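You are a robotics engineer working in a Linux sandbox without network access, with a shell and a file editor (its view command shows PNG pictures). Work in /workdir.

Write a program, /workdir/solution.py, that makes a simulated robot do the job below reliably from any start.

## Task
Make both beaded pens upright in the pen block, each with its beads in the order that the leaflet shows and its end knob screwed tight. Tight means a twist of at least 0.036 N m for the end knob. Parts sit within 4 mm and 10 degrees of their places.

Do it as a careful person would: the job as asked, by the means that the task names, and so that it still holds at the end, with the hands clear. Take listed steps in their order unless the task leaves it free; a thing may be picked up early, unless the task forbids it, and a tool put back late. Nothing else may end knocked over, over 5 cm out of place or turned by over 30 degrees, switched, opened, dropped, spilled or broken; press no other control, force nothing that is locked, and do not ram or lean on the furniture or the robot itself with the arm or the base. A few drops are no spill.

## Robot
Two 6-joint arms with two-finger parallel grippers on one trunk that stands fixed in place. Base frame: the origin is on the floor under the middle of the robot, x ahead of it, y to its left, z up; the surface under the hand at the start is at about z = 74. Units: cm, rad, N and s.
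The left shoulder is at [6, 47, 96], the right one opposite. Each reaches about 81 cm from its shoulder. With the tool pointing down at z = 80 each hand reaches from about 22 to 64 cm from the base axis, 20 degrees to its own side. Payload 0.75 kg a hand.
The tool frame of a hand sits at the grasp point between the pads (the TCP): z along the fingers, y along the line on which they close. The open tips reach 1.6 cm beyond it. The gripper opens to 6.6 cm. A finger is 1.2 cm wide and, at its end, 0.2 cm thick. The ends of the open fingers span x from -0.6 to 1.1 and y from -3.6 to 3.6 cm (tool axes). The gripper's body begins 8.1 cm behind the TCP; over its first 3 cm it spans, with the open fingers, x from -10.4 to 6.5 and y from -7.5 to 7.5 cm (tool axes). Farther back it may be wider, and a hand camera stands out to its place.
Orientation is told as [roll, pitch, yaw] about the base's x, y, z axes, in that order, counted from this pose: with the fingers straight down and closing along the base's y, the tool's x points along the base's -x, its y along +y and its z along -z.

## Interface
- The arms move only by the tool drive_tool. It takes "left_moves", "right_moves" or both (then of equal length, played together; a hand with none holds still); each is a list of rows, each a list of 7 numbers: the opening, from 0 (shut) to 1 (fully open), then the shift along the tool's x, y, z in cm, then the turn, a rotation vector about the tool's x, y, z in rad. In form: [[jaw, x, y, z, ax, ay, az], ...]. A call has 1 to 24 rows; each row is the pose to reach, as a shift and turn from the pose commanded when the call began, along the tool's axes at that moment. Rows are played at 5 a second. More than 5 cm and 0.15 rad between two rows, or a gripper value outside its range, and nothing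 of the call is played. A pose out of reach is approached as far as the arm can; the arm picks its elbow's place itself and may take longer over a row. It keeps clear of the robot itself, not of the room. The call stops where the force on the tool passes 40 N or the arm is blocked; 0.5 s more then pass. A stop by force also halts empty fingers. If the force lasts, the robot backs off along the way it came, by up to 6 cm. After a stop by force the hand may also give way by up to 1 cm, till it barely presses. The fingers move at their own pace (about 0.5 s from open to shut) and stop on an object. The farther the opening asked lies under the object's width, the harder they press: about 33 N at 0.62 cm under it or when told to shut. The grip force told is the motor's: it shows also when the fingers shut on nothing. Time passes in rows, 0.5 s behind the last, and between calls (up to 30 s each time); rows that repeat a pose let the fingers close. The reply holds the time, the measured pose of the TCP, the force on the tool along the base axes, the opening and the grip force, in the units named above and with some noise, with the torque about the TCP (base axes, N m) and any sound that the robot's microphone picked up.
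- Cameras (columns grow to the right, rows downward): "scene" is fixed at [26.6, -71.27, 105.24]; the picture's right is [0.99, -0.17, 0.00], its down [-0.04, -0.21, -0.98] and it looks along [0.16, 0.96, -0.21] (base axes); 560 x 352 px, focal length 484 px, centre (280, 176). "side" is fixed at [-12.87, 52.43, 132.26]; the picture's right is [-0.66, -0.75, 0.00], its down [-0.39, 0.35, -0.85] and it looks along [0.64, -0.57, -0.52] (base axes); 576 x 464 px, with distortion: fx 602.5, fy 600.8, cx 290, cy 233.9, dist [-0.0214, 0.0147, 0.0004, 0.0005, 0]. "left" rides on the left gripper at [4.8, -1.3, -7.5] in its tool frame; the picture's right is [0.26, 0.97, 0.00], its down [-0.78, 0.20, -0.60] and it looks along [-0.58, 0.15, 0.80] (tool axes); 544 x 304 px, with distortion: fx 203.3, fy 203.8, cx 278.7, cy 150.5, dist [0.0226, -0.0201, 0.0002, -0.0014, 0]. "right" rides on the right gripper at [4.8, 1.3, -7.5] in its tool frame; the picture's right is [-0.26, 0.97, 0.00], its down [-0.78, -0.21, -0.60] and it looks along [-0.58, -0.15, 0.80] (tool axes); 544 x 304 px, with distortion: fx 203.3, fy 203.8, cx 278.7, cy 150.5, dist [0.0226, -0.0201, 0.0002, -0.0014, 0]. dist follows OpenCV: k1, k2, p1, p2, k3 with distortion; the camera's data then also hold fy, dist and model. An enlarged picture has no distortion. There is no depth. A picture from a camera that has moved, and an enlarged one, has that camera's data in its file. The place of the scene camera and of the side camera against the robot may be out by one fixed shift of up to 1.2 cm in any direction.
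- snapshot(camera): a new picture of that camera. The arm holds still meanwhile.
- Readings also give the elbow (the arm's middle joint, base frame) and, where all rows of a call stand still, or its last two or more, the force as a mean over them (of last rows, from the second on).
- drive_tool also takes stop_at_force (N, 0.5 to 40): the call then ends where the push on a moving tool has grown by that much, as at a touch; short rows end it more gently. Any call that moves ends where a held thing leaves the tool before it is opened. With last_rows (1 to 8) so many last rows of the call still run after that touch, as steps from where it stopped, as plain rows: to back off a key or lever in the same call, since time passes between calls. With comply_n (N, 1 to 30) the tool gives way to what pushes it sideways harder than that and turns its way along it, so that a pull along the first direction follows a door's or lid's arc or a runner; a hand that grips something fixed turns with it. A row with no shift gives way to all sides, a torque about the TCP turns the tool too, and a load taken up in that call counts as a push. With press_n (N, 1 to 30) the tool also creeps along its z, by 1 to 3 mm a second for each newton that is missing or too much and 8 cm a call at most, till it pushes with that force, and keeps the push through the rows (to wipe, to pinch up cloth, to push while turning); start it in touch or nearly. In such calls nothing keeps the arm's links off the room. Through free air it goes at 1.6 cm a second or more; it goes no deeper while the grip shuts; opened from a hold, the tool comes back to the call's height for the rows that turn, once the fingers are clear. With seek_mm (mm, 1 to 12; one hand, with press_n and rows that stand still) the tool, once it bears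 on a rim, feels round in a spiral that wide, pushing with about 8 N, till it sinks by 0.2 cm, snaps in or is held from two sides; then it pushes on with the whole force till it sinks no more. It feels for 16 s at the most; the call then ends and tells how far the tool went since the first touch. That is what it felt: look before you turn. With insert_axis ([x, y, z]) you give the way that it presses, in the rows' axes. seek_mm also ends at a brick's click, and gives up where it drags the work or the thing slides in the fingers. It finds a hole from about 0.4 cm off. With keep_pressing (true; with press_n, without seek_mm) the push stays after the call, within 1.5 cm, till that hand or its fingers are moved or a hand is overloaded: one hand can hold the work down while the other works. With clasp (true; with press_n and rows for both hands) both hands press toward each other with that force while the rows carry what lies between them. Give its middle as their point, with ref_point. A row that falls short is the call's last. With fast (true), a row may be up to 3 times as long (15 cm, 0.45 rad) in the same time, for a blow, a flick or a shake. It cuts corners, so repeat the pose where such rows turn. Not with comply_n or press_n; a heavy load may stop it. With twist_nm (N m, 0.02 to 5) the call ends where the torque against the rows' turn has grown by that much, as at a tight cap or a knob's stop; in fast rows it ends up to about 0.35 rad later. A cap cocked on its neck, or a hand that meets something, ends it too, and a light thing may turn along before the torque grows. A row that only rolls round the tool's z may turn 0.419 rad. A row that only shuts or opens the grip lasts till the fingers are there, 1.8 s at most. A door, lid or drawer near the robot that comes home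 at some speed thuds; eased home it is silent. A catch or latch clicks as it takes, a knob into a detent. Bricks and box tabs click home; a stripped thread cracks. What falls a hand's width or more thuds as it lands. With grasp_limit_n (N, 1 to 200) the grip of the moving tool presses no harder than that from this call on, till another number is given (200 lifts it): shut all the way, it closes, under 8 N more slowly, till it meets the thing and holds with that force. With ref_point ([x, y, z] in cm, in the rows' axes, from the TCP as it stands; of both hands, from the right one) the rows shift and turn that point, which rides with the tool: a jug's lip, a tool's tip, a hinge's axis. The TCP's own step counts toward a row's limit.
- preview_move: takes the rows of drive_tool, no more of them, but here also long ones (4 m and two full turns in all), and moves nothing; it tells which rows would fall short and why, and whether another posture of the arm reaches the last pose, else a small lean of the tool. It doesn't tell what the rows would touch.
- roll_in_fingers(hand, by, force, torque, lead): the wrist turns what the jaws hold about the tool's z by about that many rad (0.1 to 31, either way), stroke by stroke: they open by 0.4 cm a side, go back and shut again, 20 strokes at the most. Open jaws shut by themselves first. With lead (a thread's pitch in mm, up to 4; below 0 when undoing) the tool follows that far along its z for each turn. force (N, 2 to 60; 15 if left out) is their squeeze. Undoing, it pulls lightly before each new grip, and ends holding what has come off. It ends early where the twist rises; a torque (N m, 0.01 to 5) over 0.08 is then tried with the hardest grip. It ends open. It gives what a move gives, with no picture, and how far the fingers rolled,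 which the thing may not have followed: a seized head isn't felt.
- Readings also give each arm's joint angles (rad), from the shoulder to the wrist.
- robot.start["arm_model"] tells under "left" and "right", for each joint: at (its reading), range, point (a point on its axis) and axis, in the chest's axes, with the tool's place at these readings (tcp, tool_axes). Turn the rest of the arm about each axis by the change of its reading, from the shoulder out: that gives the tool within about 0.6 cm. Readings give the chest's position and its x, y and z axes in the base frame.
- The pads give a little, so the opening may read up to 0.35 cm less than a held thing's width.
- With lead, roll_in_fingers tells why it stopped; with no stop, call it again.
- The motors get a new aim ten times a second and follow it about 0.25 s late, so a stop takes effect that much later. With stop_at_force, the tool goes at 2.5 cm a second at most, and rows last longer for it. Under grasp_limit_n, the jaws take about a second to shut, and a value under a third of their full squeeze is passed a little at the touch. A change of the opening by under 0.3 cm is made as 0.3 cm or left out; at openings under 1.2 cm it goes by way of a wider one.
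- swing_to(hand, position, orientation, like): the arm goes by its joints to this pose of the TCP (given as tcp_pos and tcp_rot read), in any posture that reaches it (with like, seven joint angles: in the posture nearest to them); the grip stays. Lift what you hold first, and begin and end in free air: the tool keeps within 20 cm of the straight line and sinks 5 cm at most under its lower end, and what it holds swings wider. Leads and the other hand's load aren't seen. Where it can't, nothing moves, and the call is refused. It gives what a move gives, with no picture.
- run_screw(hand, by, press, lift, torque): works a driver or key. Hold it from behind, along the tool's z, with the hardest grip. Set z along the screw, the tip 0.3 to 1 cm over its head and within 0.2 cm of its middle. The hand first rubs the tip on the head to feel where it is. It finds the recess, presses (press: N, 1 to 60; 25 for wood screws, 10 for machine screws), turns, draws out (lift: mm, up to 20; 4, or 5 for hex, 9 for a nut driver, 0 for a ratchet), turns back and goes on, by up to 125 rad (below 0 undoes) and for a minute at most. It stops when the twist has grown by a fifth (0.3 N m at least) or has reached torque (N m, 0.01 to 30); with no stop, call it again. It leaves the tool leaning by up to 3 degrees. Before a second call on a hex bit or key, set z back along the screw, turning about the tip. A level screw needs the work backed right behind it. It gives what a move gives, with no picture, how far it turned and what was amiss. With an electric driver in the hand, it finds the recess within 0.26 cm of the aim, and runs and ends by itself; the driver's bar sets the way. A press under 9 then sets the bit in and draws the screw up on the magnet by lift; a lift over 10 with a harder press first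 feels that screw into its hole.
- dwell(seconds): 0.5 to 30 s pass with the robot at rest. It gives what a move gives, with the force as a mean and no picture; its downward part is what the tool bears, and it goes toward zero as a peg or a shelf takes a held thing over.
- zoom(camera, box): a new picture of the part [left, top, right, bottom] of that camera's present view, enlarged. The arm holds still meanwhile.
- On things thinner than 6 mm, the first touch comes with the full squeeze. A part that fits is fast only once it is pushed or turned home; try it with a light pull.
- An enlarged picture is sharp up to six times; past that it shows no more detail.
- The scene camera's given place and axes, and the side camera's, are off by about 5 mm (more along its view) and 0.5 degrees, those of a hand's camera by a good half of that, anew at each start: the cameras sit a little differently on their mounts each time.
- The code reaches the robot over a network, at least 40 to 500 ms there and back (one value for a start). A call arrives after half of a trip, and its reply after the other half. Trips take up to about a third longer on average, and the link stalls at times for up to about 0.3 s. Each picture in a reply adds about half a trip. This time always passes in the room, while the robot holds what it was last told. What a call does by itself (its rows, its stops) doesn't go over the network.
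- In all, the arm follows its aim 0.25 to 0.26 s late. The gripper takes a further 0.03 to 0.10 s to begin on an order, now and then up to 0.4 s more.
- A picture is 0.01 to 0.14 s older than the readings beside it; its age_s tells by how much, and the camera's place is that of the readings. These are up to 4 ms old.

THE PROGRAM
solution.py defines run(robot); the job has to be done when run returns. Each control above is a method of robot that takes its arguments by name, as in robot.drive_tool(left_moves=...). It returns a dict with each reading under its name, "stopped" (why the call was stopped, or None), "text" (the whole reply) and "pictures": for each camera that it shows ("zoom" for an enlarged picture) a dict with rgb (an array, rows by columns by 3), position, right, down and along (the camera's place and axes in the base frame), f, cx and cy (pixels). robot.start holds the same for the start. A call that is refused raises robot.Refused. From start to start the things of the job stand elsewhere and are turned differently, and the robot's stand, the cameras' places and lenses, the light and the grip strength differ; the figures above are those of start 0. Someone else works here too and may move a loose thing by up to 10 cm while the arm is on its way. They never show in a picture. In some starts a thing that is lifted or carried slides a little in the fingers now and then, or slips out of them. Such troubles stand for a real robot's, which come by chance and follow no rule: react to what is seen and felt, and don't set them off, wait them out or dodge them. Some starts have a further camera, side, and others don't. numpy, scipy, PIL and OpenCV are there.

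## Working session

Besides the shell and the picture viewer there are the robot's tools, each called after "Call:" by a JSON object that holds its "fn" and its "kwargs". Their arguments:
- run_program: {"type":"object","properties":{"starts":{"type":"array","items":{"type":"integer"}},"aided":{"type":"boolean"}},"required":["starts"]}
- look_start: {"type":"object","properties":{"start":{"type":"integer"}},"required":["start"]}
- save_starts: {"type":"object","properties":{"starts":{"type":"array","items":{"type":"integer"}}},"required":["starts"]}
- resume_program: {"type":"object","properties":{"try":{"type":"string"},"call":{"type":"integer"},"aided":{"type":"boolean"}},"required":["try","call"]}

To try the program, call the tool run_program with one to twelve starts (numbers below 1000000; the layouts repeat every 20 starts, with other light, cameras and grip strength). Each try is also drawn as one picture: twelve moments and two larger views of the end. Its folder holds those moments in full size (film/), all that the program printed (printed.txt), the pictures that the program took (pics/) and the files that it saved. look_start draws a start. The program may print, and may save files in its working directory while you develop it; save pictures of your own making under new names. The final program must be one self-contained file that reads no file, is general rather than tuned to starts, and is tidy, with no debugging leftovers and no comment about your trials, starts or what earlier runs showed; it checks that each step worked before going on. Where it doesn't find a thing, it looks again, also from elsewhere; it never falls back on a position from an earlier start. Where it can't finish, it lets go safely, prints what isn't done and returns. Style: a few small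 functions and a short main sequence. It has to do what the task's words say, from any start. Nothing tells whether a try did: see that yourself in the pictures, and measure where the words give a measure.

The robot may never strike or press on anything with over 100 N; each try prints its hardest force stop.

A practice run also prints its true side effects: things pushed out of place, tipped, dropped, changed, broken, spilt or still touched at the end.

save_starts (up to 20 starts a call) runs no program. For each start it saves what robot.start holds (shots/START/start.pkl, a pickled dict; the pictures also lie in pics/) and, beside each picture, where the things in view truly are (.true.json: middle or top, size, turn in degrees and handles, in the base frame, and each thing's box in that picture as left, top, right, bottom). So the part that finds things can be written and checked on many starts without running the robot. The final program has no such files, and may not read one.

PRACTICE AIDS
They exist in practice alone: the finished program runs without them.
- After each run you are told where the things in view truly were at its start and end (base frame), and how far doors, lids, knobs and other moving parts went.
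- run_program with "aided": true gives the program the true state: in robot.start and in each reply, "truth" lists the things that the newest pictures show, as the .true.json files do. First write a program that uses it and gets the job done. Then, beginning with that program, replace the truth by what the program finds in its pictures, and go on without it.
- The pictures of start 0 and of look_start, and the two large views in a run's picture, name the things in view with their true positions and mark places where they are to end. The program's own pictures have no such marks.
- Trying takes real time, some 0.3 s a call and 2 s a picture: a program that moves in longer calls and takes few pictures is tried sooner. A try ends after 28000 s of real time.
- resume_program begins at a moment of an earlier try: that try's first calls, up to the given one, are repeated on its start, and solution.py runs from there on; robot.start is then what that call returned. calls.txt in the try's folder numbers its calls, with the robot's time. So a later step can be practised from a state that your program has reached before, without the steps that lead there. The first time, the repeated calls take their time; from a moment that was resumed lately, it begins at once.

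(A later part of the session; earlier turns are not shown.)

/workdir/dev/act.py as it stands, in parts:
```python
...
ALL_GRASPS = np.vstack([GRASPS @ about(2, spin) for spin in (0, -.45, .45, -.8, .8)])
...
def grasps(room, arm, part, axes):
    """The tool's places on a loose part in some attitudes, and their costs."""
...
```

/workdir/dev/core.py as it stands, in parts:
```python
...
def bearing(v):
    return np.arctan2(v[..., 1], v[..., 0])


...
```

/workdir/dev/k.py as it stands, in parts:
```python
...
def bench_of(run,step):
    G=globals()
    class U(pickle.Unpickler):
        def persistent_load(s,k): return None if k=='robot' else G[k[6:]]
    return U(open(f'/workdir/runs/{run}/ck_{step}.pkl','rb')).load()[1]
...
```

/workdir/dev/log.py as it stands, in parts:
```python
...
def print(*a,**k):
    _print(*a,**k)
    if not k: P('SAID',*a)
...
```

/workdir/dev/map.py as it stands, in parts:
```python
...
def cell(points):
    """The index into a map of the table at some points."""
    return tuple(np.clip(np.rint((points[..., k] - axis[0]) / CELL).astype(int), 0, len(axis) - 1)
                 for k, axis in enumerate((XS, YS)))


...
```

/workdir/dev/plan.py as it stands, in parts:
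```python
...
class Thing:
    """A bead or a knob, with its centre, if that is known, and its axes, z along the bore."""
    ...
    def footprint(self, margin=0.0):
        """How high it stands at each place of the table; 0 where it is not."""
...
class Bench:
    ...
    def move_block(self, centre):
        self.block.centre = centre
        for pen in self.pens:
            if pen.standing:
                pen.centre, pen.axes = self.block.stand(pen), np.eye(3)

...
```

```bash
cd /workdir/dev; cat vis.py map.py; cat log.py
```

```text
# ---------------------------------------------------------------- parts and how they look

# hue, its tolerance, least and most saturation
COLOURS = dict(purple=(283, 25, .27, 1.1), green=(105, 20, .38, 1.1), red=(2, 9, .56, 1.1), blue=(214, 16, .33, 1.1),
               yellow=(48, 10, .55, 1.1), orange=(26, 8, .63, 1.1), pink=(-14, 14, .22, .57), gold=(39, 13, .63, 1.1),
               teal=(170, 20, .35, 1.1), wood=(20, 16, .3, .75), white=(None, None, -.1, .3))
SHADES = {'dark': -2, 'bright': 1}
BLACK = np.log(45)


def likeness(rgb, colour):
    """How well each pixel has a colour, from 0 to 1."""
    hue, tolerance, least, most = COLOURS[colour]
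    h, s, v = cv2.split(cv2.cvtColor(rgb.astype(np.float32) / 255, cv2.COLOR_RGB2HSV))
    if hue is None:
        tint = np.abs(1 - rgb[..., ::2].sum(2) / (2.0 * rgb[..., 1] + 2))
        tone = np.minimum((.065 - tint) / .04, (v - .35) / .1).astype(np.float32)
    else:
        tone = (tolerance - np.abs((h - hue + 180) % 360 - 180)) / (.6 * tolerance)
    return np.clip(np.minimum.reduce([tone, (s - least) / .08, (most - s) / .08, (v - .16) / .08]) + .5, 0, 1)


def lathe(profile, sides=24):
    """The corners of a body of revolution about z, from its (radius, height) pairs."""
    angles = np.arange(sides) * 2 * np.pi / sides
    return np.array([(r * np.cos(a), r * np.sin(a), z) for r, z in profile for a in angles], np.float32)


def outlines(corners, count=56):
    """Points and outward normals spread along the convex hulls of many sets of pixels."""
    angles = np.arange(40, dtype=np.float32) * np.float32(np.pi / 20) + np.float32(.03)
    extreme = (np.stack([np.cos(angles), np.sin(angles)], 1) @ corners.transpose(0, 2, 1)).argmax(2)
    rows = np.arange(len(corners))[:, None]
    hull = corners[rows, extreme]
    sides = np.roll(hull, -1, 1) - hull
    lengths = np.sqrt((sides ** 2).sum(2)) + 1e-5
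    ends = lengths.cumsum(1) / lengths.sum(1, keepdims=True)
    marks = (np.arange(count) + .5) / count
    side = np.searchsorted((ends + rows).ravel(), marks + rows) - 40 * rows
    along = sides[rows, side] / lengths[rows, side, None]
    back = (ends[rows, side] - marks) * lengths.sum(1, keepdims=True)
    return hull[rows, side] + sides[rows, side] - along * back[..., None], along[..., ::-1] * [1, -1]


def edge_scores(layers, colour, points, across, blur):
    """How well a picture's layers change, across some points, as at the rim of a piece of some colour."""
    inner, outer = (cv2.remap(layers, np.float32(points + side * across), None, cv2.INTER_LINEAR) for side in (-1, 1))
    change = inner - outer
    if colour in SHADES:
        return np.tanh(SHADES[colour] * change[..., :3].mean(2))
    contrast = np.sqrt((change[..., :3] ** 2).sum(2))
    unhidden = np.minimum(inner, outer)[..., :3].max(2) > BLACK
    return (contrast / (contrast + .25) + min(blur / .04, 1) * change[..., 3]) / 2 * unhidden


def rate(views, part, centres, axes, blur):
    """How well a part's outlines, at each of many poses, lie on edges of the right colours.

    A part is a list of convex pieces: corners, colour, weight, and the end of the axis from which alone it shows.
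    """
    total = np.zeros(len(centres))
    for view, (corners, colour, weight, face) in itertools.product(views, part):
        middle = centres.mean(0) + axes[0] @ corners.mean(0)
        step = max(blur * view.f / norm(middle - view.place), 1.3)
        pixels = view.project(centres[:, None] + corners @ axes.transpose(0, 2, 1))
        points, normals = outlines(pixels.reshape(len(centres), -1, 2).astype(np.float32))
        score = edge_scores(view.layers(colour, step), colour, points, step * normals, blur)
        facing = np.clip(4 * face * (axes[:, :, 2] * unit(view.place - centres)).sum(1) - .6, 0, 1) if face else 1
        total += weight * facing * score.mean(1)
    return total / len(views)


def fit(views, part, centre, axes, shift, swing, frame=None):
    """Moves a part from a guess onto its outlines in the views; gives its centre, axes and score.

    shift and swing tell how far off the guess may be: along its own axes or those of a frame, and about its own.
    """
    random, frame = np.random.default_rng(0), axes if frame is None else frame
    spread = np.r_[np.ones(3) * shift, np.ones(3) * swing]
    mean, root = np.zeros(6), np.eye(6)
    for blur in np.repeat(np.geomspace(max(np.max(shift) / 2, .04), .01, 6), 3):
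        tries = mean + random.standard_normal((160, 6)) @ root
        centres = centre + (tries[:, :3] * spread[:3]) @ frame.T
        turned = axes @ Rotation.from_rotvec(tries[:, 3:] * spread[3:]).as_matrix()
        scores = rate(views, part, centres, turned, blur) - .004 * (tries ** 2).sum(1)
        best = tries[np.argsort(-scores)[:20]]
        root = np.linalg.cholesky(.75 * (best - mean).T @ (best - mean) / len(best) + .25 * root.T @ root).T
        mean = best.mean(0)
    centre, axes = centre + frame @ (mean[:3] * spread[:3]), axes @ turn(mean[3:] * spread[3:])
    return centre, axes, rate(views, part, centre[None], axes[None], .03)[0]


def ball(radius, height):
    angles = np.linspace(-1, 1, 9) * np.arcsin(height / 2 / radius)
    return lathe(zip(radius * np.cos(angles), radius * np.sin(angles)), 18)


def bead(body, colour, depth):
    """A body with the dark mouth of a bore at each end."""
    return [(body, colour, 1, 0)] + [(lathe([(.175, face * depth)], 12), 'dark', .5, face) for face in (1, -1)]


FACETED = lathe([(.52, -.745), (.97, -.355), (.97, .355), (.52, .745)], 6)
SPACER = lathe([(.59, -.5), (.715, -.365), (.715, .365), (.59, .5)], 16)
KNOB = [(lathe([(.632, -.6), (.632, .44), (.413, .7)], 12), None, 1, 0),
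        (lathe([(.632, .44), (.413, .7)], 12), None, 1, 0),
        (lathe([(.413, .7)], 12), 'bright', .7, 1)]
HOLE = [(lathe([(.65, 0)]), 'dark', 1, 0)]
BARE_ROD = [(lathe([(.15, -.3), (.15, .3)], 12), None, 1, 0)]
BEADS = {c: bead(ball(.8, 1.43), c, .6) for c in ('purple', 'red', 'blue', 'pink')}
BEADS.update({c: bead(ball(1.05, 1.93), c, .875) for c in ('white', 'orange')})
BEADS.update({c: bead(FACETED, c, .655) for c in ('green', 'yellow')})
BEADS['gold'] = bead(SPACER, 'gold', .43) + [(lathe([(.59, .5)], 16), None, .5, 1)]
BEADS['knob'] = KNOB
RADIUS = {name: norm(pieces[0][0][:, :2], axis=1).max() for name, pieces in BEADS.items()}
HALF = dict(purple=.715, red=.715, blue=.715, pink=.715, white=.965, orange=.965, green=.745, yellow=.745,
            gold=.5, knob=.68)      # half of each part's length along its bore


def fit_loose(views, name, centre):
    """Finds a bead or a knob that may lie any way up; gives its centre and axes."""
    part = BEADS[name]
    radius = norm(part[0][0], axis=1).mean()
    turns = Rotation.random(1500, 0).as_matrix()
    found = [fit(views, part, centre, np.eye(3), .45, [0, 0, .4])]
    centre = fit(views, [(ball(radius, 1.9 * radius), part[0][1], 1, 0)], centre, np.eye(3), .45, 0)[0]
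    found.append(fit(views, part, centre, np.eye(3), .1, [0, 0, .4]))
    for axes in turns[np.argsort(-rate(views, part, np.tile(centre, (len(turns), 1)), turns, .07))[:3]]:
        found.append(fit(views, part, centre, axes, .08, .12))
    centre, axes, _ = max(found, key=lambda f: f[2] + .05 * (f[1][2, 2] > .9999))
    return centre, axes @ about(0, np.pi * (axes[2, 2] < 0 and name != 'knob'))


def filled(view, thing):
    """The share of a bead's outline that is filled with its colour."""
    mask = np.zeros(view.rgb.shape[:2], np.uint8)
    corners = view.project(thing.centre + .85 * thing.pieces()[0] @ thing.axes.T)
    cv2.fillConvexPoly(mask, cv2.convexHull(corners.astype(np.int32)), 1)
    return cv2.mean(likeness(view.rgb, thing.name), mask)[0]


def scores(views, part, centre, axes):
    """How well a part at a pose shows in each view."""
    return np.array([rate([view], part, centre[None], axes[None], .03)[0] for view in views])


# ---------------------------------------------------------------- the table from above

TABLE, BOARD, CELL = 74.0, 74.9, .2
XS, YS = np.arange(16, 84, CELL), np.arange(-56, 56, CELL)
CELLS = lattice(XS, YS).reshape(len(XS), len(YS), 2)
STENCIL = CELL * np.arange(-75, 76)


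def cell(points):
    """The index into a map of the table at some points."""
    return tuple(np.clip(np.rint((points[..., k] - axis[0]) / CELL).astype(int), 0, len(axis) - 1)
                 for k, axis in enumerate((XS, YS)))


def disc(radius):
    reach = np.arange(-int(radius / CELL + .5), int(radius / CELL + .5) + 1)
    return (np.hypot(*np.meshgrid(reach, reach)) <= radius / CELL + .3).astype(np.uint8)


def sample(view, image, points):
    """What an image of a view shows at some points; NaN outside it and where the black hands hide them."""
    hands = cv2.morphologyEx((view.rgb.max(2) < 70).astype(np.uint8), cv2.MORPH_OPEN, np.ones((15, 15)), borderValue=0)
    image = image.astype(np.float32)
    image[cv2.dilate(hands, np.ones((9, 9))) > 0] = np.nan
    pixels = view.project(points).reshape(*points.shape[:2], 2).astype(np.float32)
    return cv2.remap(image, pixels, None, cv2.INTER_LINEAR, borderValue=(np.nan,) * 4)


def level(z):
    return np.dstack([CELLS, np.full(CELLS.shape[:2], z)])


def mosaic(views, z):
    """The plane at a height as most views show it."""
    stack = np.sort([sample(v, v.rgb, level(z)) for v in views], 0)
    middle = np.isfinite(stack).sum(0, keepdims=True) // 2
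    return np.nan_to_num(np.take_along_axis(stack, middle, 0)[0])


def carve(views):
    """How high things may stand: all that no two views see the table through."""
    ground, coarse, heights = mosaic(views, TABLE), CELLS[::3, ::3], np.arange(TABLE + .6, TABLE + 22, .7)
    points = np.concatenate([np.dstack([coarse, np.full(coarse.shape[:2], z)]) for z in heights])
    clear, seen = np.zeros((2, *points.shape[:2]))
    for view in views:
        change = np.log(sample(view, view.rgb, level(TABLE)) + 10) - np.log(ground + 10)
        change = np.abs(change - np.nanmedian(change[::4, ::4], (0, 1))).max(2)
        change = cv2.dilate(np.nan_to_num(change, nan=-1), np.ones((3, 3)))
        drop = (view.place[2] - TABLE) / np.maximum(view.place[2] - points[..., 2:], 1e-3)
        feet = (view.place[:2] + (points[..., :2] - view.place[:2]) * drop - CELLS[0, 0]) / CELL
        behind = cv2.remap(change, feet[..., ::-1].astype(np.float32), None, cv2.INTER_NEAREST, borderValue=-1)
        seen += behind >= 0
        clear += (behind >= 0) & (behind < .13)
    solid = ((seen >= 3) & (clear < np.maximum(2, .2 * seen))).reshape(len(heights), *coarse.shape[:2])
    top = TABLE + .7 * np.cumprod(solid, 0).sum(0)
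    return cv2.resize(top, None, fx=3, fy=3, interpolation=cv2.INTER_NEAREST)[1:len(XS) + 1, 1:len(YS) + 1]


def slopes(points):
    """The heights of steep slopes, as the leaflet's, that lead up to some points; strays don't count."""
    cones = points[:, 2] - 2.1 * norm(CELLS[1::4, 1::4, None] - points[:, :2], axis=3)
    third = np.sort(np.dstack([cones, np.full((*cones.shape[:2], 3), TABLE)]), 2)[..., -3]
    return cv2.resize(third.astype(np.float32), (len(YS), len(XS)))


def average(maps):
    """The mean of the views' maps, a little less where few views see a place."""
    return (np.nansum(maps, 0) / (np.isfinite(maps).sum(0) + .5)).astype(np.float32)


def coloured(views, colour, z):
    """The share of the views that show a colour at each place of a plane."""
    return average([sample(v, likeness(v.rgb, colour), level(z)) for v in views])


def gleaming(views, radius, z):
    """The share of the views that show a bright spot of some size at each place of a plane."""
    maps = []
    for view in views:
        tone = sample(view, cv2.GaussianBlur(np.log(view.rgb[..., 0] + 10.0), (0, 0), .7), level(z))
        whole = np.nan_to_num(tone, nan=9)
        spot, around = (cv2.morphologyEx(whole, cv2.MORPH_OPEN, disc(k * radius)) for k in (.5, 1.35))
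        maps.append(np.tanh((spot - around) / .1) + 0 * tone)
    return average(maps)


def stencil(image, yaw, regions):
    """At each place, a weighted sum of a map's means over some regions around it."""
    u, v = (lattice(STENCIL, STENCIL) @ about(2, yaw)[:2, :2]).T.reshape(2, len(STENCIL), -1)
    kernel = sum(weight * mask / mask.sum() for weight, mask in regions(u, v))
    rim = min(np.flatnonzero(kernel.any(0))[0], np.flatnonzero(kernel.any(1))[0])
    return cv2.filter2D(image, -1, kernel[rim:len(kernel) - rim, rim:len(kernel) - rim].astype(np.float32))


def find_oblong(image, length, width, holes=()):
    """The best place for a rectangle in a map: its score, its centre and its axes."""
    def regions(u, v):
        outside = np.maximum(np.abs(u) - length / 2, np.abs(v) - width / 2)
        gaps = [(-.25, np.hypot(u - at, v) < .5) for at in holes]
        return [(1, outside < -.1), (-.5, np.abs(outside - .9) < .5)] + gaps

    yaw = 0
    for step in (.1, .012):
        yaw = max(yaw + step * np.arange(-16, 16) if step > .05 else yaw + step * np.arange(-6, 7),
                  key=lambda angle: stencil(image, angle, regions).max())
    score = stencil(image, yaw, regions)
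    return score.max(), CELLS[np.unravel_index(score.argmax(), score.shape)], about(2, yaw)


def blobs(image, radius, inside=1, outside=-1):
    """At each place, a weighted sum of a map's means over a disc and over a ring around it."""
    return stencil(image, 0, lambda u, v: [(inside, np.hypot(u, v) < .85 * radius),
                                           (outside, np.abs(np.hypot(u, v) - radius - .7) < .3)])


def summits(score, least):
    """The cells of a map's local maxima, best first."""
    tops = np.argwhere((score >= cv2.dilate(score, disc(1.0))) & (score > least))
    return sorted(map(tuple, tops), key=lambda at: -score[at])


def find_spots(views, name, levels, mat):
    """The places that look most like a bead or a knob, best first; levels are heights with maps of where it may be."""
    colour, radius = ('white', .55) if name == 'knob' else (name, RADIUS[name])
    backdrop = dict(white=-.4, gold=.2).get(colour, 0) * coloured(views, 'wood', BOARD)
    backdrop += .2 * (mat - 1) * (name == 'knob')
    maps = []
    for z, free in levels:
        share = coloured(views, colour, z)
        score = blobs(share, radius) + blobs(backdrop.astype(np.float32), radius, 0, 1)
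        if name == 'white':
            score = np.maximum(score, blobs(share * gleaming(views, radius, z), .9, 1, -2))
        maps.append(score * free)
    best = np.argmax(maps, 0)
    return [np.append(CELLS[at], levels[best[at]][0]) for at in summits(np.max(maps, 0), .2)]

# ======== development harness (not part of the final program)
import pickle, time, traceback
np.set_printoptions(precision=2,suppress=True,linewidth=200)
class Rec:
    def __init__(s,r,n=0): s.r,s.n,s.start,s.Refused,s.t=r,n,r.start,r.Refused,0
    def __getattr__(s,k):
        f=getattr(s.r,k)
        def g(**kw):
            s.n+=1;r=f(**kw);s.t=r.get('time',s.t)
            for key in r:
                if ('sound' in key or 'heard' in key) and r[key]: P('SOUND',r[key])
            if r.get('stopped'): P('STOP',r['stopped'])
            if 'truth' in r and 'pictures' in r and r['pictures']: TRUTH[:]=r['truth']
            return r
        return g
TRUTH=[];ROBOT=[None];OUT=open('log.txt','w');SHOWN=[];KEEP=[]
def P(*a): print(f'{ROBOT[0].n:4d}',*a,file=OUT,flush=True)
class Pk(pickle.Pickler):
    def persistent_id(s,o):
        if isinstance(o,Rec): return 'robot'
        if isinstance(o,type) and globals().get(o.__name__) is o and o.__module__==__name__: return 'class '+o.__name__
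def save(name,state):
    with open(f'ck_{name}.pkl','wb') as f: Pk(f,2).dump((ROBOT[0].n,state))
def load(robot,path):
    class U(pickle.Unpickler):
        def persistent_load(s,k): return robot if k=='robot' else globals()[k[6:]]
    robot.n,state=U(open(path,'rb')).load();return state
def dump(v): return dict(arm=v.arm.name,q=v.q,jpg=cv2.imencode('.jpg',v.rgb,[1,97])[1],matrix=v.matrix,dist=v.dist,place=v.place,axes=v.axes,f=v.f,width=v.width)
def draw(v,part,c,R):
    im=v.rgb.copy()
    for corners,colour,w,face in part:
        if face and face*R[:,2]@unit(v.place-c)<.15: continue
        for x in outlines(v.project(c+corners@R.T).astype(np.float32)[None])[0][0]: cv2.circle(im,tuple(np.clip(x*16,-1e6,1e6).astype(int).tolist()),20,(0,0,255),-1,cv2.LINE_AA,4)
    return im
LAST=[];RECENT=[]
class Abort(Exception): pass
def safely(f,*a,**k):
    try: f(*a,**k)
    except Abort: raise
    except Exception as e: P('HOOKERR',repr(e)[:100])
def hook(name,after=None,before=None):
    owner=Arm if hasattr(Arm,name) else Bench if hasattr(Bench,name) else None
    f=getattr(owner,name) if owner else globals()[name]
    def g(*a,**k):
        if before: safely(before,*a,**k)
        r=None
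        try:
            r=f(*a,**k);return r
        finally:
            if after: safely(after,r,*a,**k)
    setattr(owner,name,g) if owner else globals().__setitem__(name,g)
def note_fit(r,views,part,c,R,*a):
    if r: LAST.append((views,part,r,c,R))
def shown(label,pose=None,part=None):
    if not LAST: return ''
    views=LAST[-1][0];views,p,(c,R,s),c0,R0=max([l for l in LAST if l[0] is views or l[0][0] is views[0] and len(l[0])==len(views)],key=lambda l:l[2][2]);LAST.clear()
    if pose is not None: c,R=pose[:2]
    p=part or p;S=scores(views,p,c,R);k=len(SHOWN);KEEP.append((k,label,[dump(v) for v in views],c0,R0,c,R))
    for v,x in zip(views,S):
        im=cv2.resize(draw(v,p,c,R),(326,182),interpolation=cv2.INTER_AREA);cv2.putText(im,f'{len(SHOWN)} {label} {x:.2f}',(3,14),0,.45,(255,0,0),1,cv2.LINE_AA);SHOWN.append(im)
    return f'#{k} {label} {c} moved {c-c0} tilt {np.degrees(np.arccos(np.clip(R[2,2],-1,1))):.0f} sc {S}'
def flush():
    pickle.dump(KEEP,open('keep.pkl','wb'))
    for k in range(0,len(SHOWN),30):
        T=SHOWN[k:k+30]
        while len(T)%5: T.append(T[0]*0)
        cv2.imwrite(f'sheet{k//30}.jpg',np.vstack([np.hstack(T[i:i+5]) for i in range(0,len(T),5)])[...,::-1])
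def info(a):
    r=a.reply;n=a.name;p,R=a.pose();return f"{n[0]} {p} lean {np.arccos(np.clip(-R[2,2],-1,1)):.2f} w {a.width} F {np.array(r[n+'_ft_force'])}"
def loose(r,views,name,c):
    s=shown(name,r,BEADS[name]);P(' ',s,'body',scores(views,BEADS[name][:1],*r))
HOLD=[None]
def held(r,arm):
    P(' ',shown('held').split(' [')[0],'hold',arm.hold[0],'was',HOLD[0][0],'turned %.1f'%np.degrees(np.arccos(min(1,arm.hold[1][:,2]@HOLD[0][1][:,2]))),'sc',SHOWNSC(),'w',arm.width)
def SHOWNSC():
    k,l,V,c0,R0,c,R=KEEP[-1];return LASTSC[0]
LASTSC=[0]
hook('fit',lambda r,*a:(note_fit(r,*a),r and LASTSC.__setitem__(0,round(max(l[2][2] for l in LAST[-2:]),2))))
hook('fit_loose',loose)
for _n in ('check_hold','check_pen_hold'): hook(_n,held,lambda arm:(HOLD.__setitem__(0,arm.hold),LAST and P(' ',shown('fit'))))
for _n in ('examine_pen','find_hole','leave_standing','hover_over_rod','inspect'): hook(_n,lambda r,*a,_n=_n:P(' ',shown(_n)))
hook('grip',lambda r,a,o,*f:o==0 and P('  grip',info(a)))
hook('release',None,lambda a,o:P('  release',a.held,a.carried()[0],info(a)))
STEPS=[]
def sunk(r,a,point,goal,*x,**k):
    near=[s for s in STEPS if -3.5<s[2]<6][-6:]
    P('  sunk',r,a.held,'n',len(STEPS),*(' '.join('%.1f'%x for x in s) +' |' for s in near),*(['end',-a.miss(point,goal)*10,'f %.1f'%a.bearing_down()]));GOAL[0]=None
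GOAL=[None]
hook('sink',sunk,lambda a,p,g,*x,**k:(STEPS.clear(),GOAL.__setitem__(0,(p,g))))
hook('nudge',None,lambda a,*x,**k:GOAL[0] and STEPS.append([*-a.miss(*GOAL[0])*10,a.bearing_down()]))
def rel(t,h): return ((t.carried()[0] if t.held else t.pose()[0]+t.pose()[1]@KNOB_PAD)-h.carried()[0])@h.carried()[1]
hook('stays_on',lambda r,t,h:P('  stays',r,t.pose()[0],t.width,h.carried()[0]),lambda t,h:P('  pull',rel(t,h),t.pose()[0],h.carried()[0]))
FILL=[]
hook('filled',lambda r,v,t:FILL.append(round(r,2)))
def seated(r,views,bead):
    bare=LAST.pop()[2][2];P(' ',shown('seat'),r,'bare %.2f'%bare,'filled',FILL);FILL.clear()
hook('is_seated',seated);hook('inspect',lambda r,*a:(P('  filled',FILL,'lean',r),FILL.clear()))
hook('come_over',lambda r,b,a,pen,*x:r and P(' ',shown('whole'),'tip',r[1]+PEN_END*r[2][:,2]))
hook('look_around',lambda r,b:r and P('  stock',b.block.centre,*(f'{t.name} {t.centre if t.centre is None else t.centre.round(0)}'+' standing'*getattr(t,'standing',0) for t in b.pens+b.loose)))
hook('pick',lambda r,b,a,t,place,*x:P('  picked',t,a.hold and a.hold[0]))
hook('roll',lambda r,a,*x,**k:'twist_nm' in k and P('  roll',r,'q5 %.2f'%a.q[5],rel(a,BENCH[0].holder),'w',a.width,'M',a.reply['left_moment'][2],a.reply['right_moment'][2]))
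hook('measure_end',lambda r,h,p,z:P(' ',z>8.3 and LAST.pop()[2][2].round(2),shown('end'),'pen tilt',r[:2,2]))
hook('choose_for_closing',lambda r,*a:r and P('  holder',r[0].name,r[3]))
hook('ease_off',lambda r,b,a,t,*x:P('  EASED',t))
hook('survey',lambda r,*a:P('survey',r and len(r)))
ABORT=[99];_print=print
def print(*a,**k):
    _print(*a,**k)
    if not k: P('SAID',*a)
def recovering(*a):
    P('RECOVER');ABORT[0]-=1
    if ABORT[0]<0: raise Abort()
hook('recover',None,recovering)
BENCH=[None];STEP=[0];SKIP=[0];UNTIL=[999]
_attempt=attempt
def attempt(step,bench,*things):
    STEP[0]+=1
    if STEP[0]>UNTIL[0]: raise Trouble('until')
    if STEP[0]<SKIP[0]: return
    if step is not bring_forward:
        P(f'== {STEP[0]} t={ROBOT[0].t:.0f}',step.__name__,*things);save(str(STEP[0]),bench)
    try: return _attempt(step,bench,*things)
    finally:
        if LAST: safely(lambda:P(' ',shown('end')))
_run=run;RESUME=None
def run(robot):
    robot=ROBOT[0]=Rec(robot);made=Bench.__init__
    def init(self,r):
        if RESUME:
            self.__dict__=load(robot,RESUME).__dict__;SKIP[0]=int(RESUME.split('_')[-1][:-4]);STEP[0]=12-len(self.loose)
            for a in self.arms: a.pair=self.arms
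        else: made(self,r)
        BENCH[0]=self
    Bench.__init__=init
    try: _run(robot)
    except Exception:
        P(traceback.format_exc());_print(traceback.format_exc()[-150:])
    finally:
        P('END t=%.0f cpu %.0f'%(robot.t,time.process_time()));flush();pass
```

```bash
cd /workdir; grep -n -A14 '^ *[0-9]* == 28' runs/056_start49/log.txt | cut -c1-210; grep -n -B3 -A6 'SAID' runs/056_start49/log.txt | cut -c1-210 | head -40
```

```text
184: 621 == 28 t=980 close teal pen
185- 621   holder right [40.    8.   84.25]
186- 626   #116 knob [38.35 -5.25 74.71] moved [-0.02  0.02  0.11] tilt 0 sc [0.74 0.61] body [0.21 0.21]
187- 632   sunk True None n 4 0.1 -0.9 4.0 -0.3 | 0.1 -0.5 3.7 -1.7 | end [-0.49  0.91 -0.11] f 0.4
188- 633   grip l [37.36 -4.97 75.97] lean 0.89 w 1.17 F [-1.8  4.4  3.7]
189- 634   picked knob [0.34 0.   1.59]
190- 642   sunk True knob n 5 0.5 -0.1 2.7 -1.2 | 1.2 -0.7 1.9 -1.6 | end [ 0.98 -0.59  0.71] f -1.0
191- 642   release knob [35.3  11.14 74.83] l [35.63 12.11 76.1 ] lean 0.89 w 1.17 F [ 1.8 -1.2  3.1]
192- 648   #118 knob [35.19 11.1  74.7 ] moved [-0.07 -0.04  0.09] tilt 0 sc [0.64 0.69] body [0.23 0.19]
193- 655   sunk True None n 5 0.2 0.0 4.5 -0.3 | 0.8 -0.6 2.9 -1.4 | 0.9 -1.5 1.5 -1.5 | end [-0.08 -0.28 -0.09] f -2.2
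194- 656   grip l [35.07 11.11 75.96] lean 0.00 w 1.2 F [ 1.4 -1.4  1. ]
195- 657   picked knob [0.12 0.   1.26]
196- 672   grip r [56.18 -5.95 81.59] lean 1.34 w 1.07 F [-6.4 -4.3  4.5]
197- 673   #120 fit [56.48 -5.34 82.7 ] moved [ 0.02  0.01 -0.05] tilt 0 sc [0.58 0.8 ]
198- 674   #122 held hold [-1.36 -0.01  0.37] was [-1.24  0.    0.4 ] turned 0.8 sc 0.83 w 1.07
206- 697   grip l [40.14  8.2  94.25] lean 0.03 w 1.22 F [-1.7  0.7  2.6]
207- 699 STOP stopped in row 1 (left hand): the held thing left the tool; the commanded pose is now the measured one
208- 699   stays None [39.94  8.47 96.38] 0.0 [40.3   8.12 85.38]
209: 699 SAID the left arm stopped: stopped in row 1 (left hand): the held thing left the tool; the commanded pose is now the measured one
210- 699 RECOVER
211- 699   release knob [40.02  8.41 95.15] l [39.94  8.47 96.38] lean 0.01 w 0.0 F [-6.4  7.9 -3.6]
212- 708   #129 find_hole [56.49 -5.32 77.82] moved [0.03 0.03 0.02] tilt 0 sc [0.86 0.86]
213- 709   #131 held hold [-1.34  0.02  0.42] was [-1.4  -0.01  0.39] turned 0.2 sc 0.86 w 1.07
214- 712   #132 held hold [-1.32 -0.01  0.42] was [-1.34  0.02  0.42] turned 0.9 sc 0.83 w 1.07
215- 726   sunk True teal pen n 13 -0.3 1.2 4.3 -1.2 | 0.5 -1.4 0.4 -1.1 | 0.6 0.0 -1.2 -1.1 | 0.2 0.6 -1.8 -0.7 | end [ -0.13   0.33 -29.84] f -0.4
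--
224- 839   #136 knob [69.73 17.35 75.25] moved [-0.11 -0.    0.09] tilt 79 sc [0.36 0.37] body [0.17 0.13]
225- 844   #138 knob [ 66.15 -49.93  76.29] moved [-0.14 -0.05  0.13] tilt 0 sc [0.4  0.39] body [0.18 0.15]
226- 848   #140 knob [ 69.13 -23.06  74.88] moved [ 0.04 -0.01 -0.08] tilt 70 sc [0.39 0.39] body [0.15 0.15]
227: 848 SAID the knob is not to be found
228- 848 RECOVER
229- 899 survey 24
230- 899   stock [52.6  -4.32 77.8 ] pink [49. -3. 83.] standing teal [56. -5. 83.] standing knob [70. 17. 75.]
231- 899   holder right [40.    8.   84.25]
232- 904   #142 knob [69.8  17.51 75.41] moved [-0.1   0.15  0.09] tilt 115 sc [0.44 0.29] body [0.16 0.14]
233- 953 survey 24
--
236- 962   #146 knob [68.58 -0.05 76.38] moved [ 0.04 -0.02  0.14] tilt 113 sc [0.4  0.29] body [0.1  0.13]
237- 967   #148 knob [67.41 -4.16 76.85] moved [-0.07 -0.01  0.09] tilt 34 sc [0.37 0.26] body [0.1  0.08]
238- 971   #150 knob [68.02 -6.56 76.62] moved [ 0.08 -0.03  0.03] tilt 115 sc [0.28 0.5 ] body [0.07 0.16]
239: 971 SAID the knob is not to be found
240- 971 RECOVER
241-1022 survey 24
242-1022   stock [52.6  -4.32 77.8 ] pink [49. -3. 83.] standing teal [56. -5. 83.] standing knob [67. -1. 76.]
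243-1022   holder right [40.    8.   84.25]
244-1026   #152 knob [68.51 -0.88 75.16] moved [ 0.27  0.2  -1.45] tilt 0 sc [0.28 0.23] body [0.08 0.09]
245-1076 survey 24
--
248-1085   #156 knob [69.79 17.49 75.41] moved [-0.09  0.13  0.1 ] tilt 116 sc [0.43 0.27] body [0.15 0.13]
249-1089   #158 knob [67.55  4.9  76.68] moved [-0.   -0.04 -0.03] tilt 23 sc [0.25 0.42] body [0.1  0.11]
250-1094   #160 knob [ 66.14 -49.97  76.28] moved [-0.16 -0.11  0.18] tilt 0 sc [0.4  0.39] body [0.17 0.14]
251:1094 SAID the knob is not to be found
252-1094 RECOVER
253-1145 survey 24
254-1145   stock [52.6  -4.32 77.8 ] pink [49. -3. 83.] standing teal [56. -5. 83.] standing knob [68.  1. 76.]
```

```bash
cd /workdir; grep -n 'SAID\|stock\|RECOVER' runs/056_start47/log.txt | cut -c1-420; cat dev/k.py
```

```text
3:  50   stock [52.4  2.6 77.8] pink [51. 26. 76.] teal [51. 20. 76.] purple [ 40. -22.  75.] green [60. -8. 75.] red [ 52. -16.  76.] blue [45. 12. 75.] pink [61.  3. 75.] orange [ 60. -21.  75.] yellow [48. -9. 75.] gold [ 52. -10.  75.] gold [ 42. -10.  75.] white [37. -1. 75.] knob [29. 11. 75.] knob [41.  9. 75.]
11:  67 SAID the left arm stopped: stopped in row 6 (left hand): the held thing left the tool; the commanded pose is now the measured one
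12:  67 RECOVER
15: 118   stock [52.62  2.63 77.8 ] pink [51. 26. 76.] teal [51. 20. 76.] purple [ 40. -22.  75.] green [60. -8. 75.] red [ 52. -16.  76.] blue [45. 12. 75.] pink [40. 36. 75.] orange [ 60. -21.  75.] yellow [48. -9. 75.] gold [ 51. -10.  76.] gold [ 41. -10.  76.] white [37. -1. 75.] knob [41.  9. 75.] knob [29. 11. 75.]
141: 568   stock [52.65  2.65 77.8 ] pink [53.  7. 83.] standing teal [52. -1. 83.] standing red [ 53. -21.  75.] pink [40. 36. 75.] knob [41.  9. 75.] knob [29. 11. 75.]
161: 674   stock [52.65  2.65 77.8 ] pink [53.  7. 83.] standing teal [52. -1. 83.] standing pink [40. 36. 75.] knob [41.  9. 75.] knob [29. 11. 75.]
167: 692 SAID there is no way to take the pink bead upright
168: 692 RECOVER
169: 692 SAID the left arm cannot reach [54.   4.6 95.4]
170: 692 RECOVER
171: 692 SAID the left arm cannot reach [54.   4.6 95.4]
172: 692 RECOVER
173: 692 SAID the left arm cannot reach [54.   4.6 95.4]
174: 692 RECOVER
175: 692 SAID the left arm cannot reach [54.   4.6 95.4]
176: 692 SAID Trying again does not help.
177: 693 SAID The pink pen still needs its knob screwed tight.
178: 693 SAID The teal pen still needs its pink bead, its knob screwed tight.
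# helpers to look at keep.pkl
import os;os.environ['PARTS']='core vis map plan act'
exec(open('/workdir/dev/off.py').read())
def und(d):
    v=View.__new__(View);v.__dict__.update(d);v.cache={};v.rgb=cv2.imdecode(d['jpg'],1);return v
def keep(run):
    return {k:(label,[und(d) for d in V],c0,R0,c,R) for k,label,V,c0,R0,c,R in pickle.load(open(f'/workdir/runs/{run}/keep.pkl','rb'))}
def crop(v,im,c,r=1.2,size=400):
    p=v.project(c)[0];h=int(r*v.f/norm(c-v.place));M=np.array([[size/2/h,0,size/2-p[0]*size/2/h],[0,size/2/h,size/2-p[1]*size/2/h]])
    return cv2.warpAffine(im,M,(size,size),flags=cv2.INTER_CUBIC),M
def show(v,part,c,R,r=1.2,size=400,at=None,label=None):
    im,M=crop(v,v.rgb,c if at is None else at,r,size)
    for corners,colour,w,face in part:
        if face and face*R[:,2]@unit(v.place-c)<.15: continue
        for x in outlines(v.project(c+corners@R.T).astype(np.float32)[None])[0][0]: cv2.circle(im,tuple(np.clip((M@[*x,1])*16,-1e6,1e6).astype(int).tolist()),16,(255,0,255),-1,cv2.LINE_AA,4)
    if label: cv2.putText(im,label,(3,14),0,.45,(255,0,0),1,cv2.LINE_AA)
    return im
def grid(ims,path,cols=4):
    ims=list(ims)
    while len(ims)%cols: ims.append(ims[0]*0)
    cv2.imwrite(path,np.vstack([np.hstack(ims[i:i+cols]) for i in range(0,len(ims),cols)])[...,::-1])
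def bench_of(run,step):
    G=globals()
    class U(pickle.Unpickler):
        def persistent_load(s,k): return None if k=='robot' else G[k[6:]]
    return U(open(f'/workdir/runs/{run}/ck_{step}.pkl','rb')).load()[1]
def survey_of(run,b,call):
    V=[]
    for f in sorted(glob.glob(f'/workdir/runs/{run}/pics/*.json'),key=lambda f:int(f.split('/')[-1].split('_')[0])):
        n=int(f.split('/')[-1].split('_')[0])
        if n==0 or n>call+1 or 'zoom' in f: continue
        V.append(f)
    out=[]
    for f in V[-24:]:
        p=json.load(open(f));p={k:np.array(v) if isinstance(v,list) else v for k,v in p.items()};p['rgb']=cv2.imread(f[:-4]+'png')[...,::-1].copy()
        a=b.arms['right' in f];axes=camera_axes(p)@a.mount[1].T
        out.append(View(a,p,a.read_joints(p['position']-a.camera_shift-axes@a.mount[0],axes)))
    return out
```

```bash
cd /workdir/dev; ls -t | head -12; cat $(ls -t *.py | grep -v '^_e\|act\|plan\|core\|vis\|map\.py\|log' | head -1); grep -n 'SAID\|stock' ../runs/047_start38/log.txt | cut -c1-330 | head -8
```

```text
_v.py
k.py
log.py
core.py
act.py
_e.py
reg.py
plan.py
map.py
vis.py
x_peg.py
x_peg_hold.py
exec(open('/workdir/dev/k.py').read())
for run in ('056_start47','047_start38','056_start40','056_start42','056_start46','056_start49','056_start43'):
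    b=bench_of(run,18);b.loose=[];c0=b.block.centre.copy();A=b.block.axes
    y=Thing('red')
    def ok(room): return min(grasps(room,a,y,ALL_GRASPS[::1])[1].min() for a in b.arms)<25
    room=b.room();bare=b.room(b.pens);nob=b.room([b.block,*b.pens]);sh=[]
    for d in (4.3*A[:,0],-4.3*A[:,0],-4.3*A[:,1]*np.sign(A[0,1])):
        b.move_block(c0+d);sh.append(b.room())
    b.move_block(c0);foot=b.block.footprint(.9)
    rows=[];n=dict()
    for dx in np.arange(14,-7,-2.):
        s=''
        for dy in np.arange(12,-13,-2.):
            y.centre=np.array([c0[0]+dx,c0[1]+dy,74.715])
            if foot[cell(y.centre)]>0: ch='#'
            elif ok(room): ch='.'
            elif not ok(nob): ch=' '
            else:
                p=ok(bare);q=ok(sh[0]) or ok(sh[1])
                ch='B' if p and q else 'p' if p else 's' if q else 't' if ok(sh[2]) else 'X'
            s+=ch
        rows.append(s)
    print(run,c0);print('\n'.join(r for r in rows if set(r)-set('.')))
3:  50   stock [51.4  4.  77.8] pink [45. 28. 76.] teal [46. 23. 76.] purple [44.  9. 75.] green [36. -7. 75.] red [42. -7. 75.] blue [ 29. -22.  75.] pink [ 63. -22.  75.] orange [ 39. -23.  75.] yellow [57. -7. 75.] gold [ 50. -12.  76.] gold [ 40. -12.  76.] white [54. 15. 75.] knob [29.  4. 75.] knob [39.  8. 75.]
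44: 183 SAID the fingers did not close on the yellow bead
47: 235   stock [51.5  4.1 77.8] pink [52.  8. 83.] standing teal [51.  0. 83.] standing green [36. -7. 75.] red [42. -7. 75.] blue [ 29. -22.  75.] pink [ 63. -22.  75.] orange [ 39. -23.  75.] yellow [58.  3. 75.] gold [ 50. -12.  76.] gold [ 40. -12.  76.] white [54. 15. 75.] knob [39.  8. 75.] knob [29.  4. 75.]
50: 242 SAID there is no way to take the yellow bead upright
53: 292   stock [51.5  4.1 77.8] pink [52.  8. 83.] standing teal [51.  0. 83.] standing green [36. -7. 75.] red [42. -7. 75.] blue [ 29. -22.  75.] pink [ 63. -22.  75.] orange [ 39. -23.  75.] yellow [ 36. -34.  76.] gold [ 50. -12.  76.] gold [ 40. -12.  76.] white [54. 15. 75.] knob [39.  8. 75.] knob [29.  4. 75.]
56: 346   stock [51.5  4.1 77.8] pink [52.  8. 83.] standing teal [51.  0. 83.] standing green [36. -7. 75.] red [42. -7. 75.] blue [ 29. -22.  75.] pink [ 63. -22.  75.] orange [ 39. -23.  75.] yellow [ 36. -34.  76.] gold [ 50. -12.  76.] gold [ 40. -12.  76.] white [54. 15. 75.] knob [39.  8. 75.] knob [29.  4. 75.]
60: 359 SAID there is no way to take the yellow bead upright
63: 409   stock [51.5  4.1 77.8] pink [52.  8. 83.] standing teal [51.  0. 83.] standing green [36. -7. 75.] red [42. -7. 75.] blue [ 29. -22.  75.] pink [ 63. -22.  75.] orange [ 39. -23.  75.] yellow [ 36. -34.  76.] gold [ 50. -12.  76.] gold [ 40. -12.  76.] white [54. 15. 75.] knob [29.  4. 75.] knob [39.  8. 75.]
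```

```bash
cd /workdir/dev; cat > _v.py <<'E'
exec(open('/workdir/dev/k.py').read())
tot={}
for run in ('056_start47','047_start38','056_start42','056_start49'):
    b=bench_of(run,18);b.loose=[];c0=b.block.centre.copy();A=b.block.axes
    y=Thing('red')
    def ok(room): return min(grasps(room,a,y,ALL_GRASPS[::1])[1].min() for a in b.arms)<25
    room=b.room();nob=b.room([b.block,*b.pens]);sh={}
    for d in (4,-4,7,-7,10,-10):
        b.move_block(c0+d*A[:,0]);sh[d]=b.room()
    b.move_block(c0);foot=b.block.footprint(.9)
    rows=[]
    for dx in np.arange(14,-7,-2.):
        s=''
        for dy in np.arange(12,-13,-2.):
            y.centre=np.array([c0[0]+dx,c0[1]+dy,74.715])
            if foot[cell(y.centre)]>0: ch='#'
            elif ok(room): ch='.'
            elif not ok(nob): ch=' '
            else: ch=next((str(d%10) for d in (4,7,10) if ok(sh[d]) or ok(sh[-d])),'X')
            s+=ch
        rows.append(s)
    print(run,c0,'yaw',np.degrees(bearing(A[:,0])).round());print('\n'.join(r for r in rows if set(r)-set('.')))
E
time ./py _v.py
```

```text
python3.13: can't open file '/workdir/_v.py': [Errno 2] No such file or directory
real	0m0.024s
user	0m0.014s
sys	0m0.007s
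```

```bash
cd /workdir; time dev/py dev/_v.py
```

```text
056_start47 [52.65  2.65 77.8 ] yaw 88.0
             
....4        
.....440.....
.....477.....
....447744...
...#######.. 
...#######.. 
..########.. 
..########.. 
....######.. 
............ 
047_start38 [51.5  4.1 77.8] yaw 88.0
             
             
......474....
......47.....
.....4774....
...#####44...
...#######...
..########...
..########...
...#######...
056_start42 [57.38  3.94 77.8 ] yaw 103.0
             
             
             
....47     ..
....470X 4...
...447####...
..########...
..#########..
...########..
...#####.....
056_start49 [52.6  -4.42 77.8 ] yaw 166.0
.      4.....
...   4......
....X74......
.....##44... 
.....####... 
.....####... 
.....####... 
....#####... 
....####.... 
....####.... 
....####.... 
real	0m20.724s
user	0m19.280s
sys	0m0.912s
```

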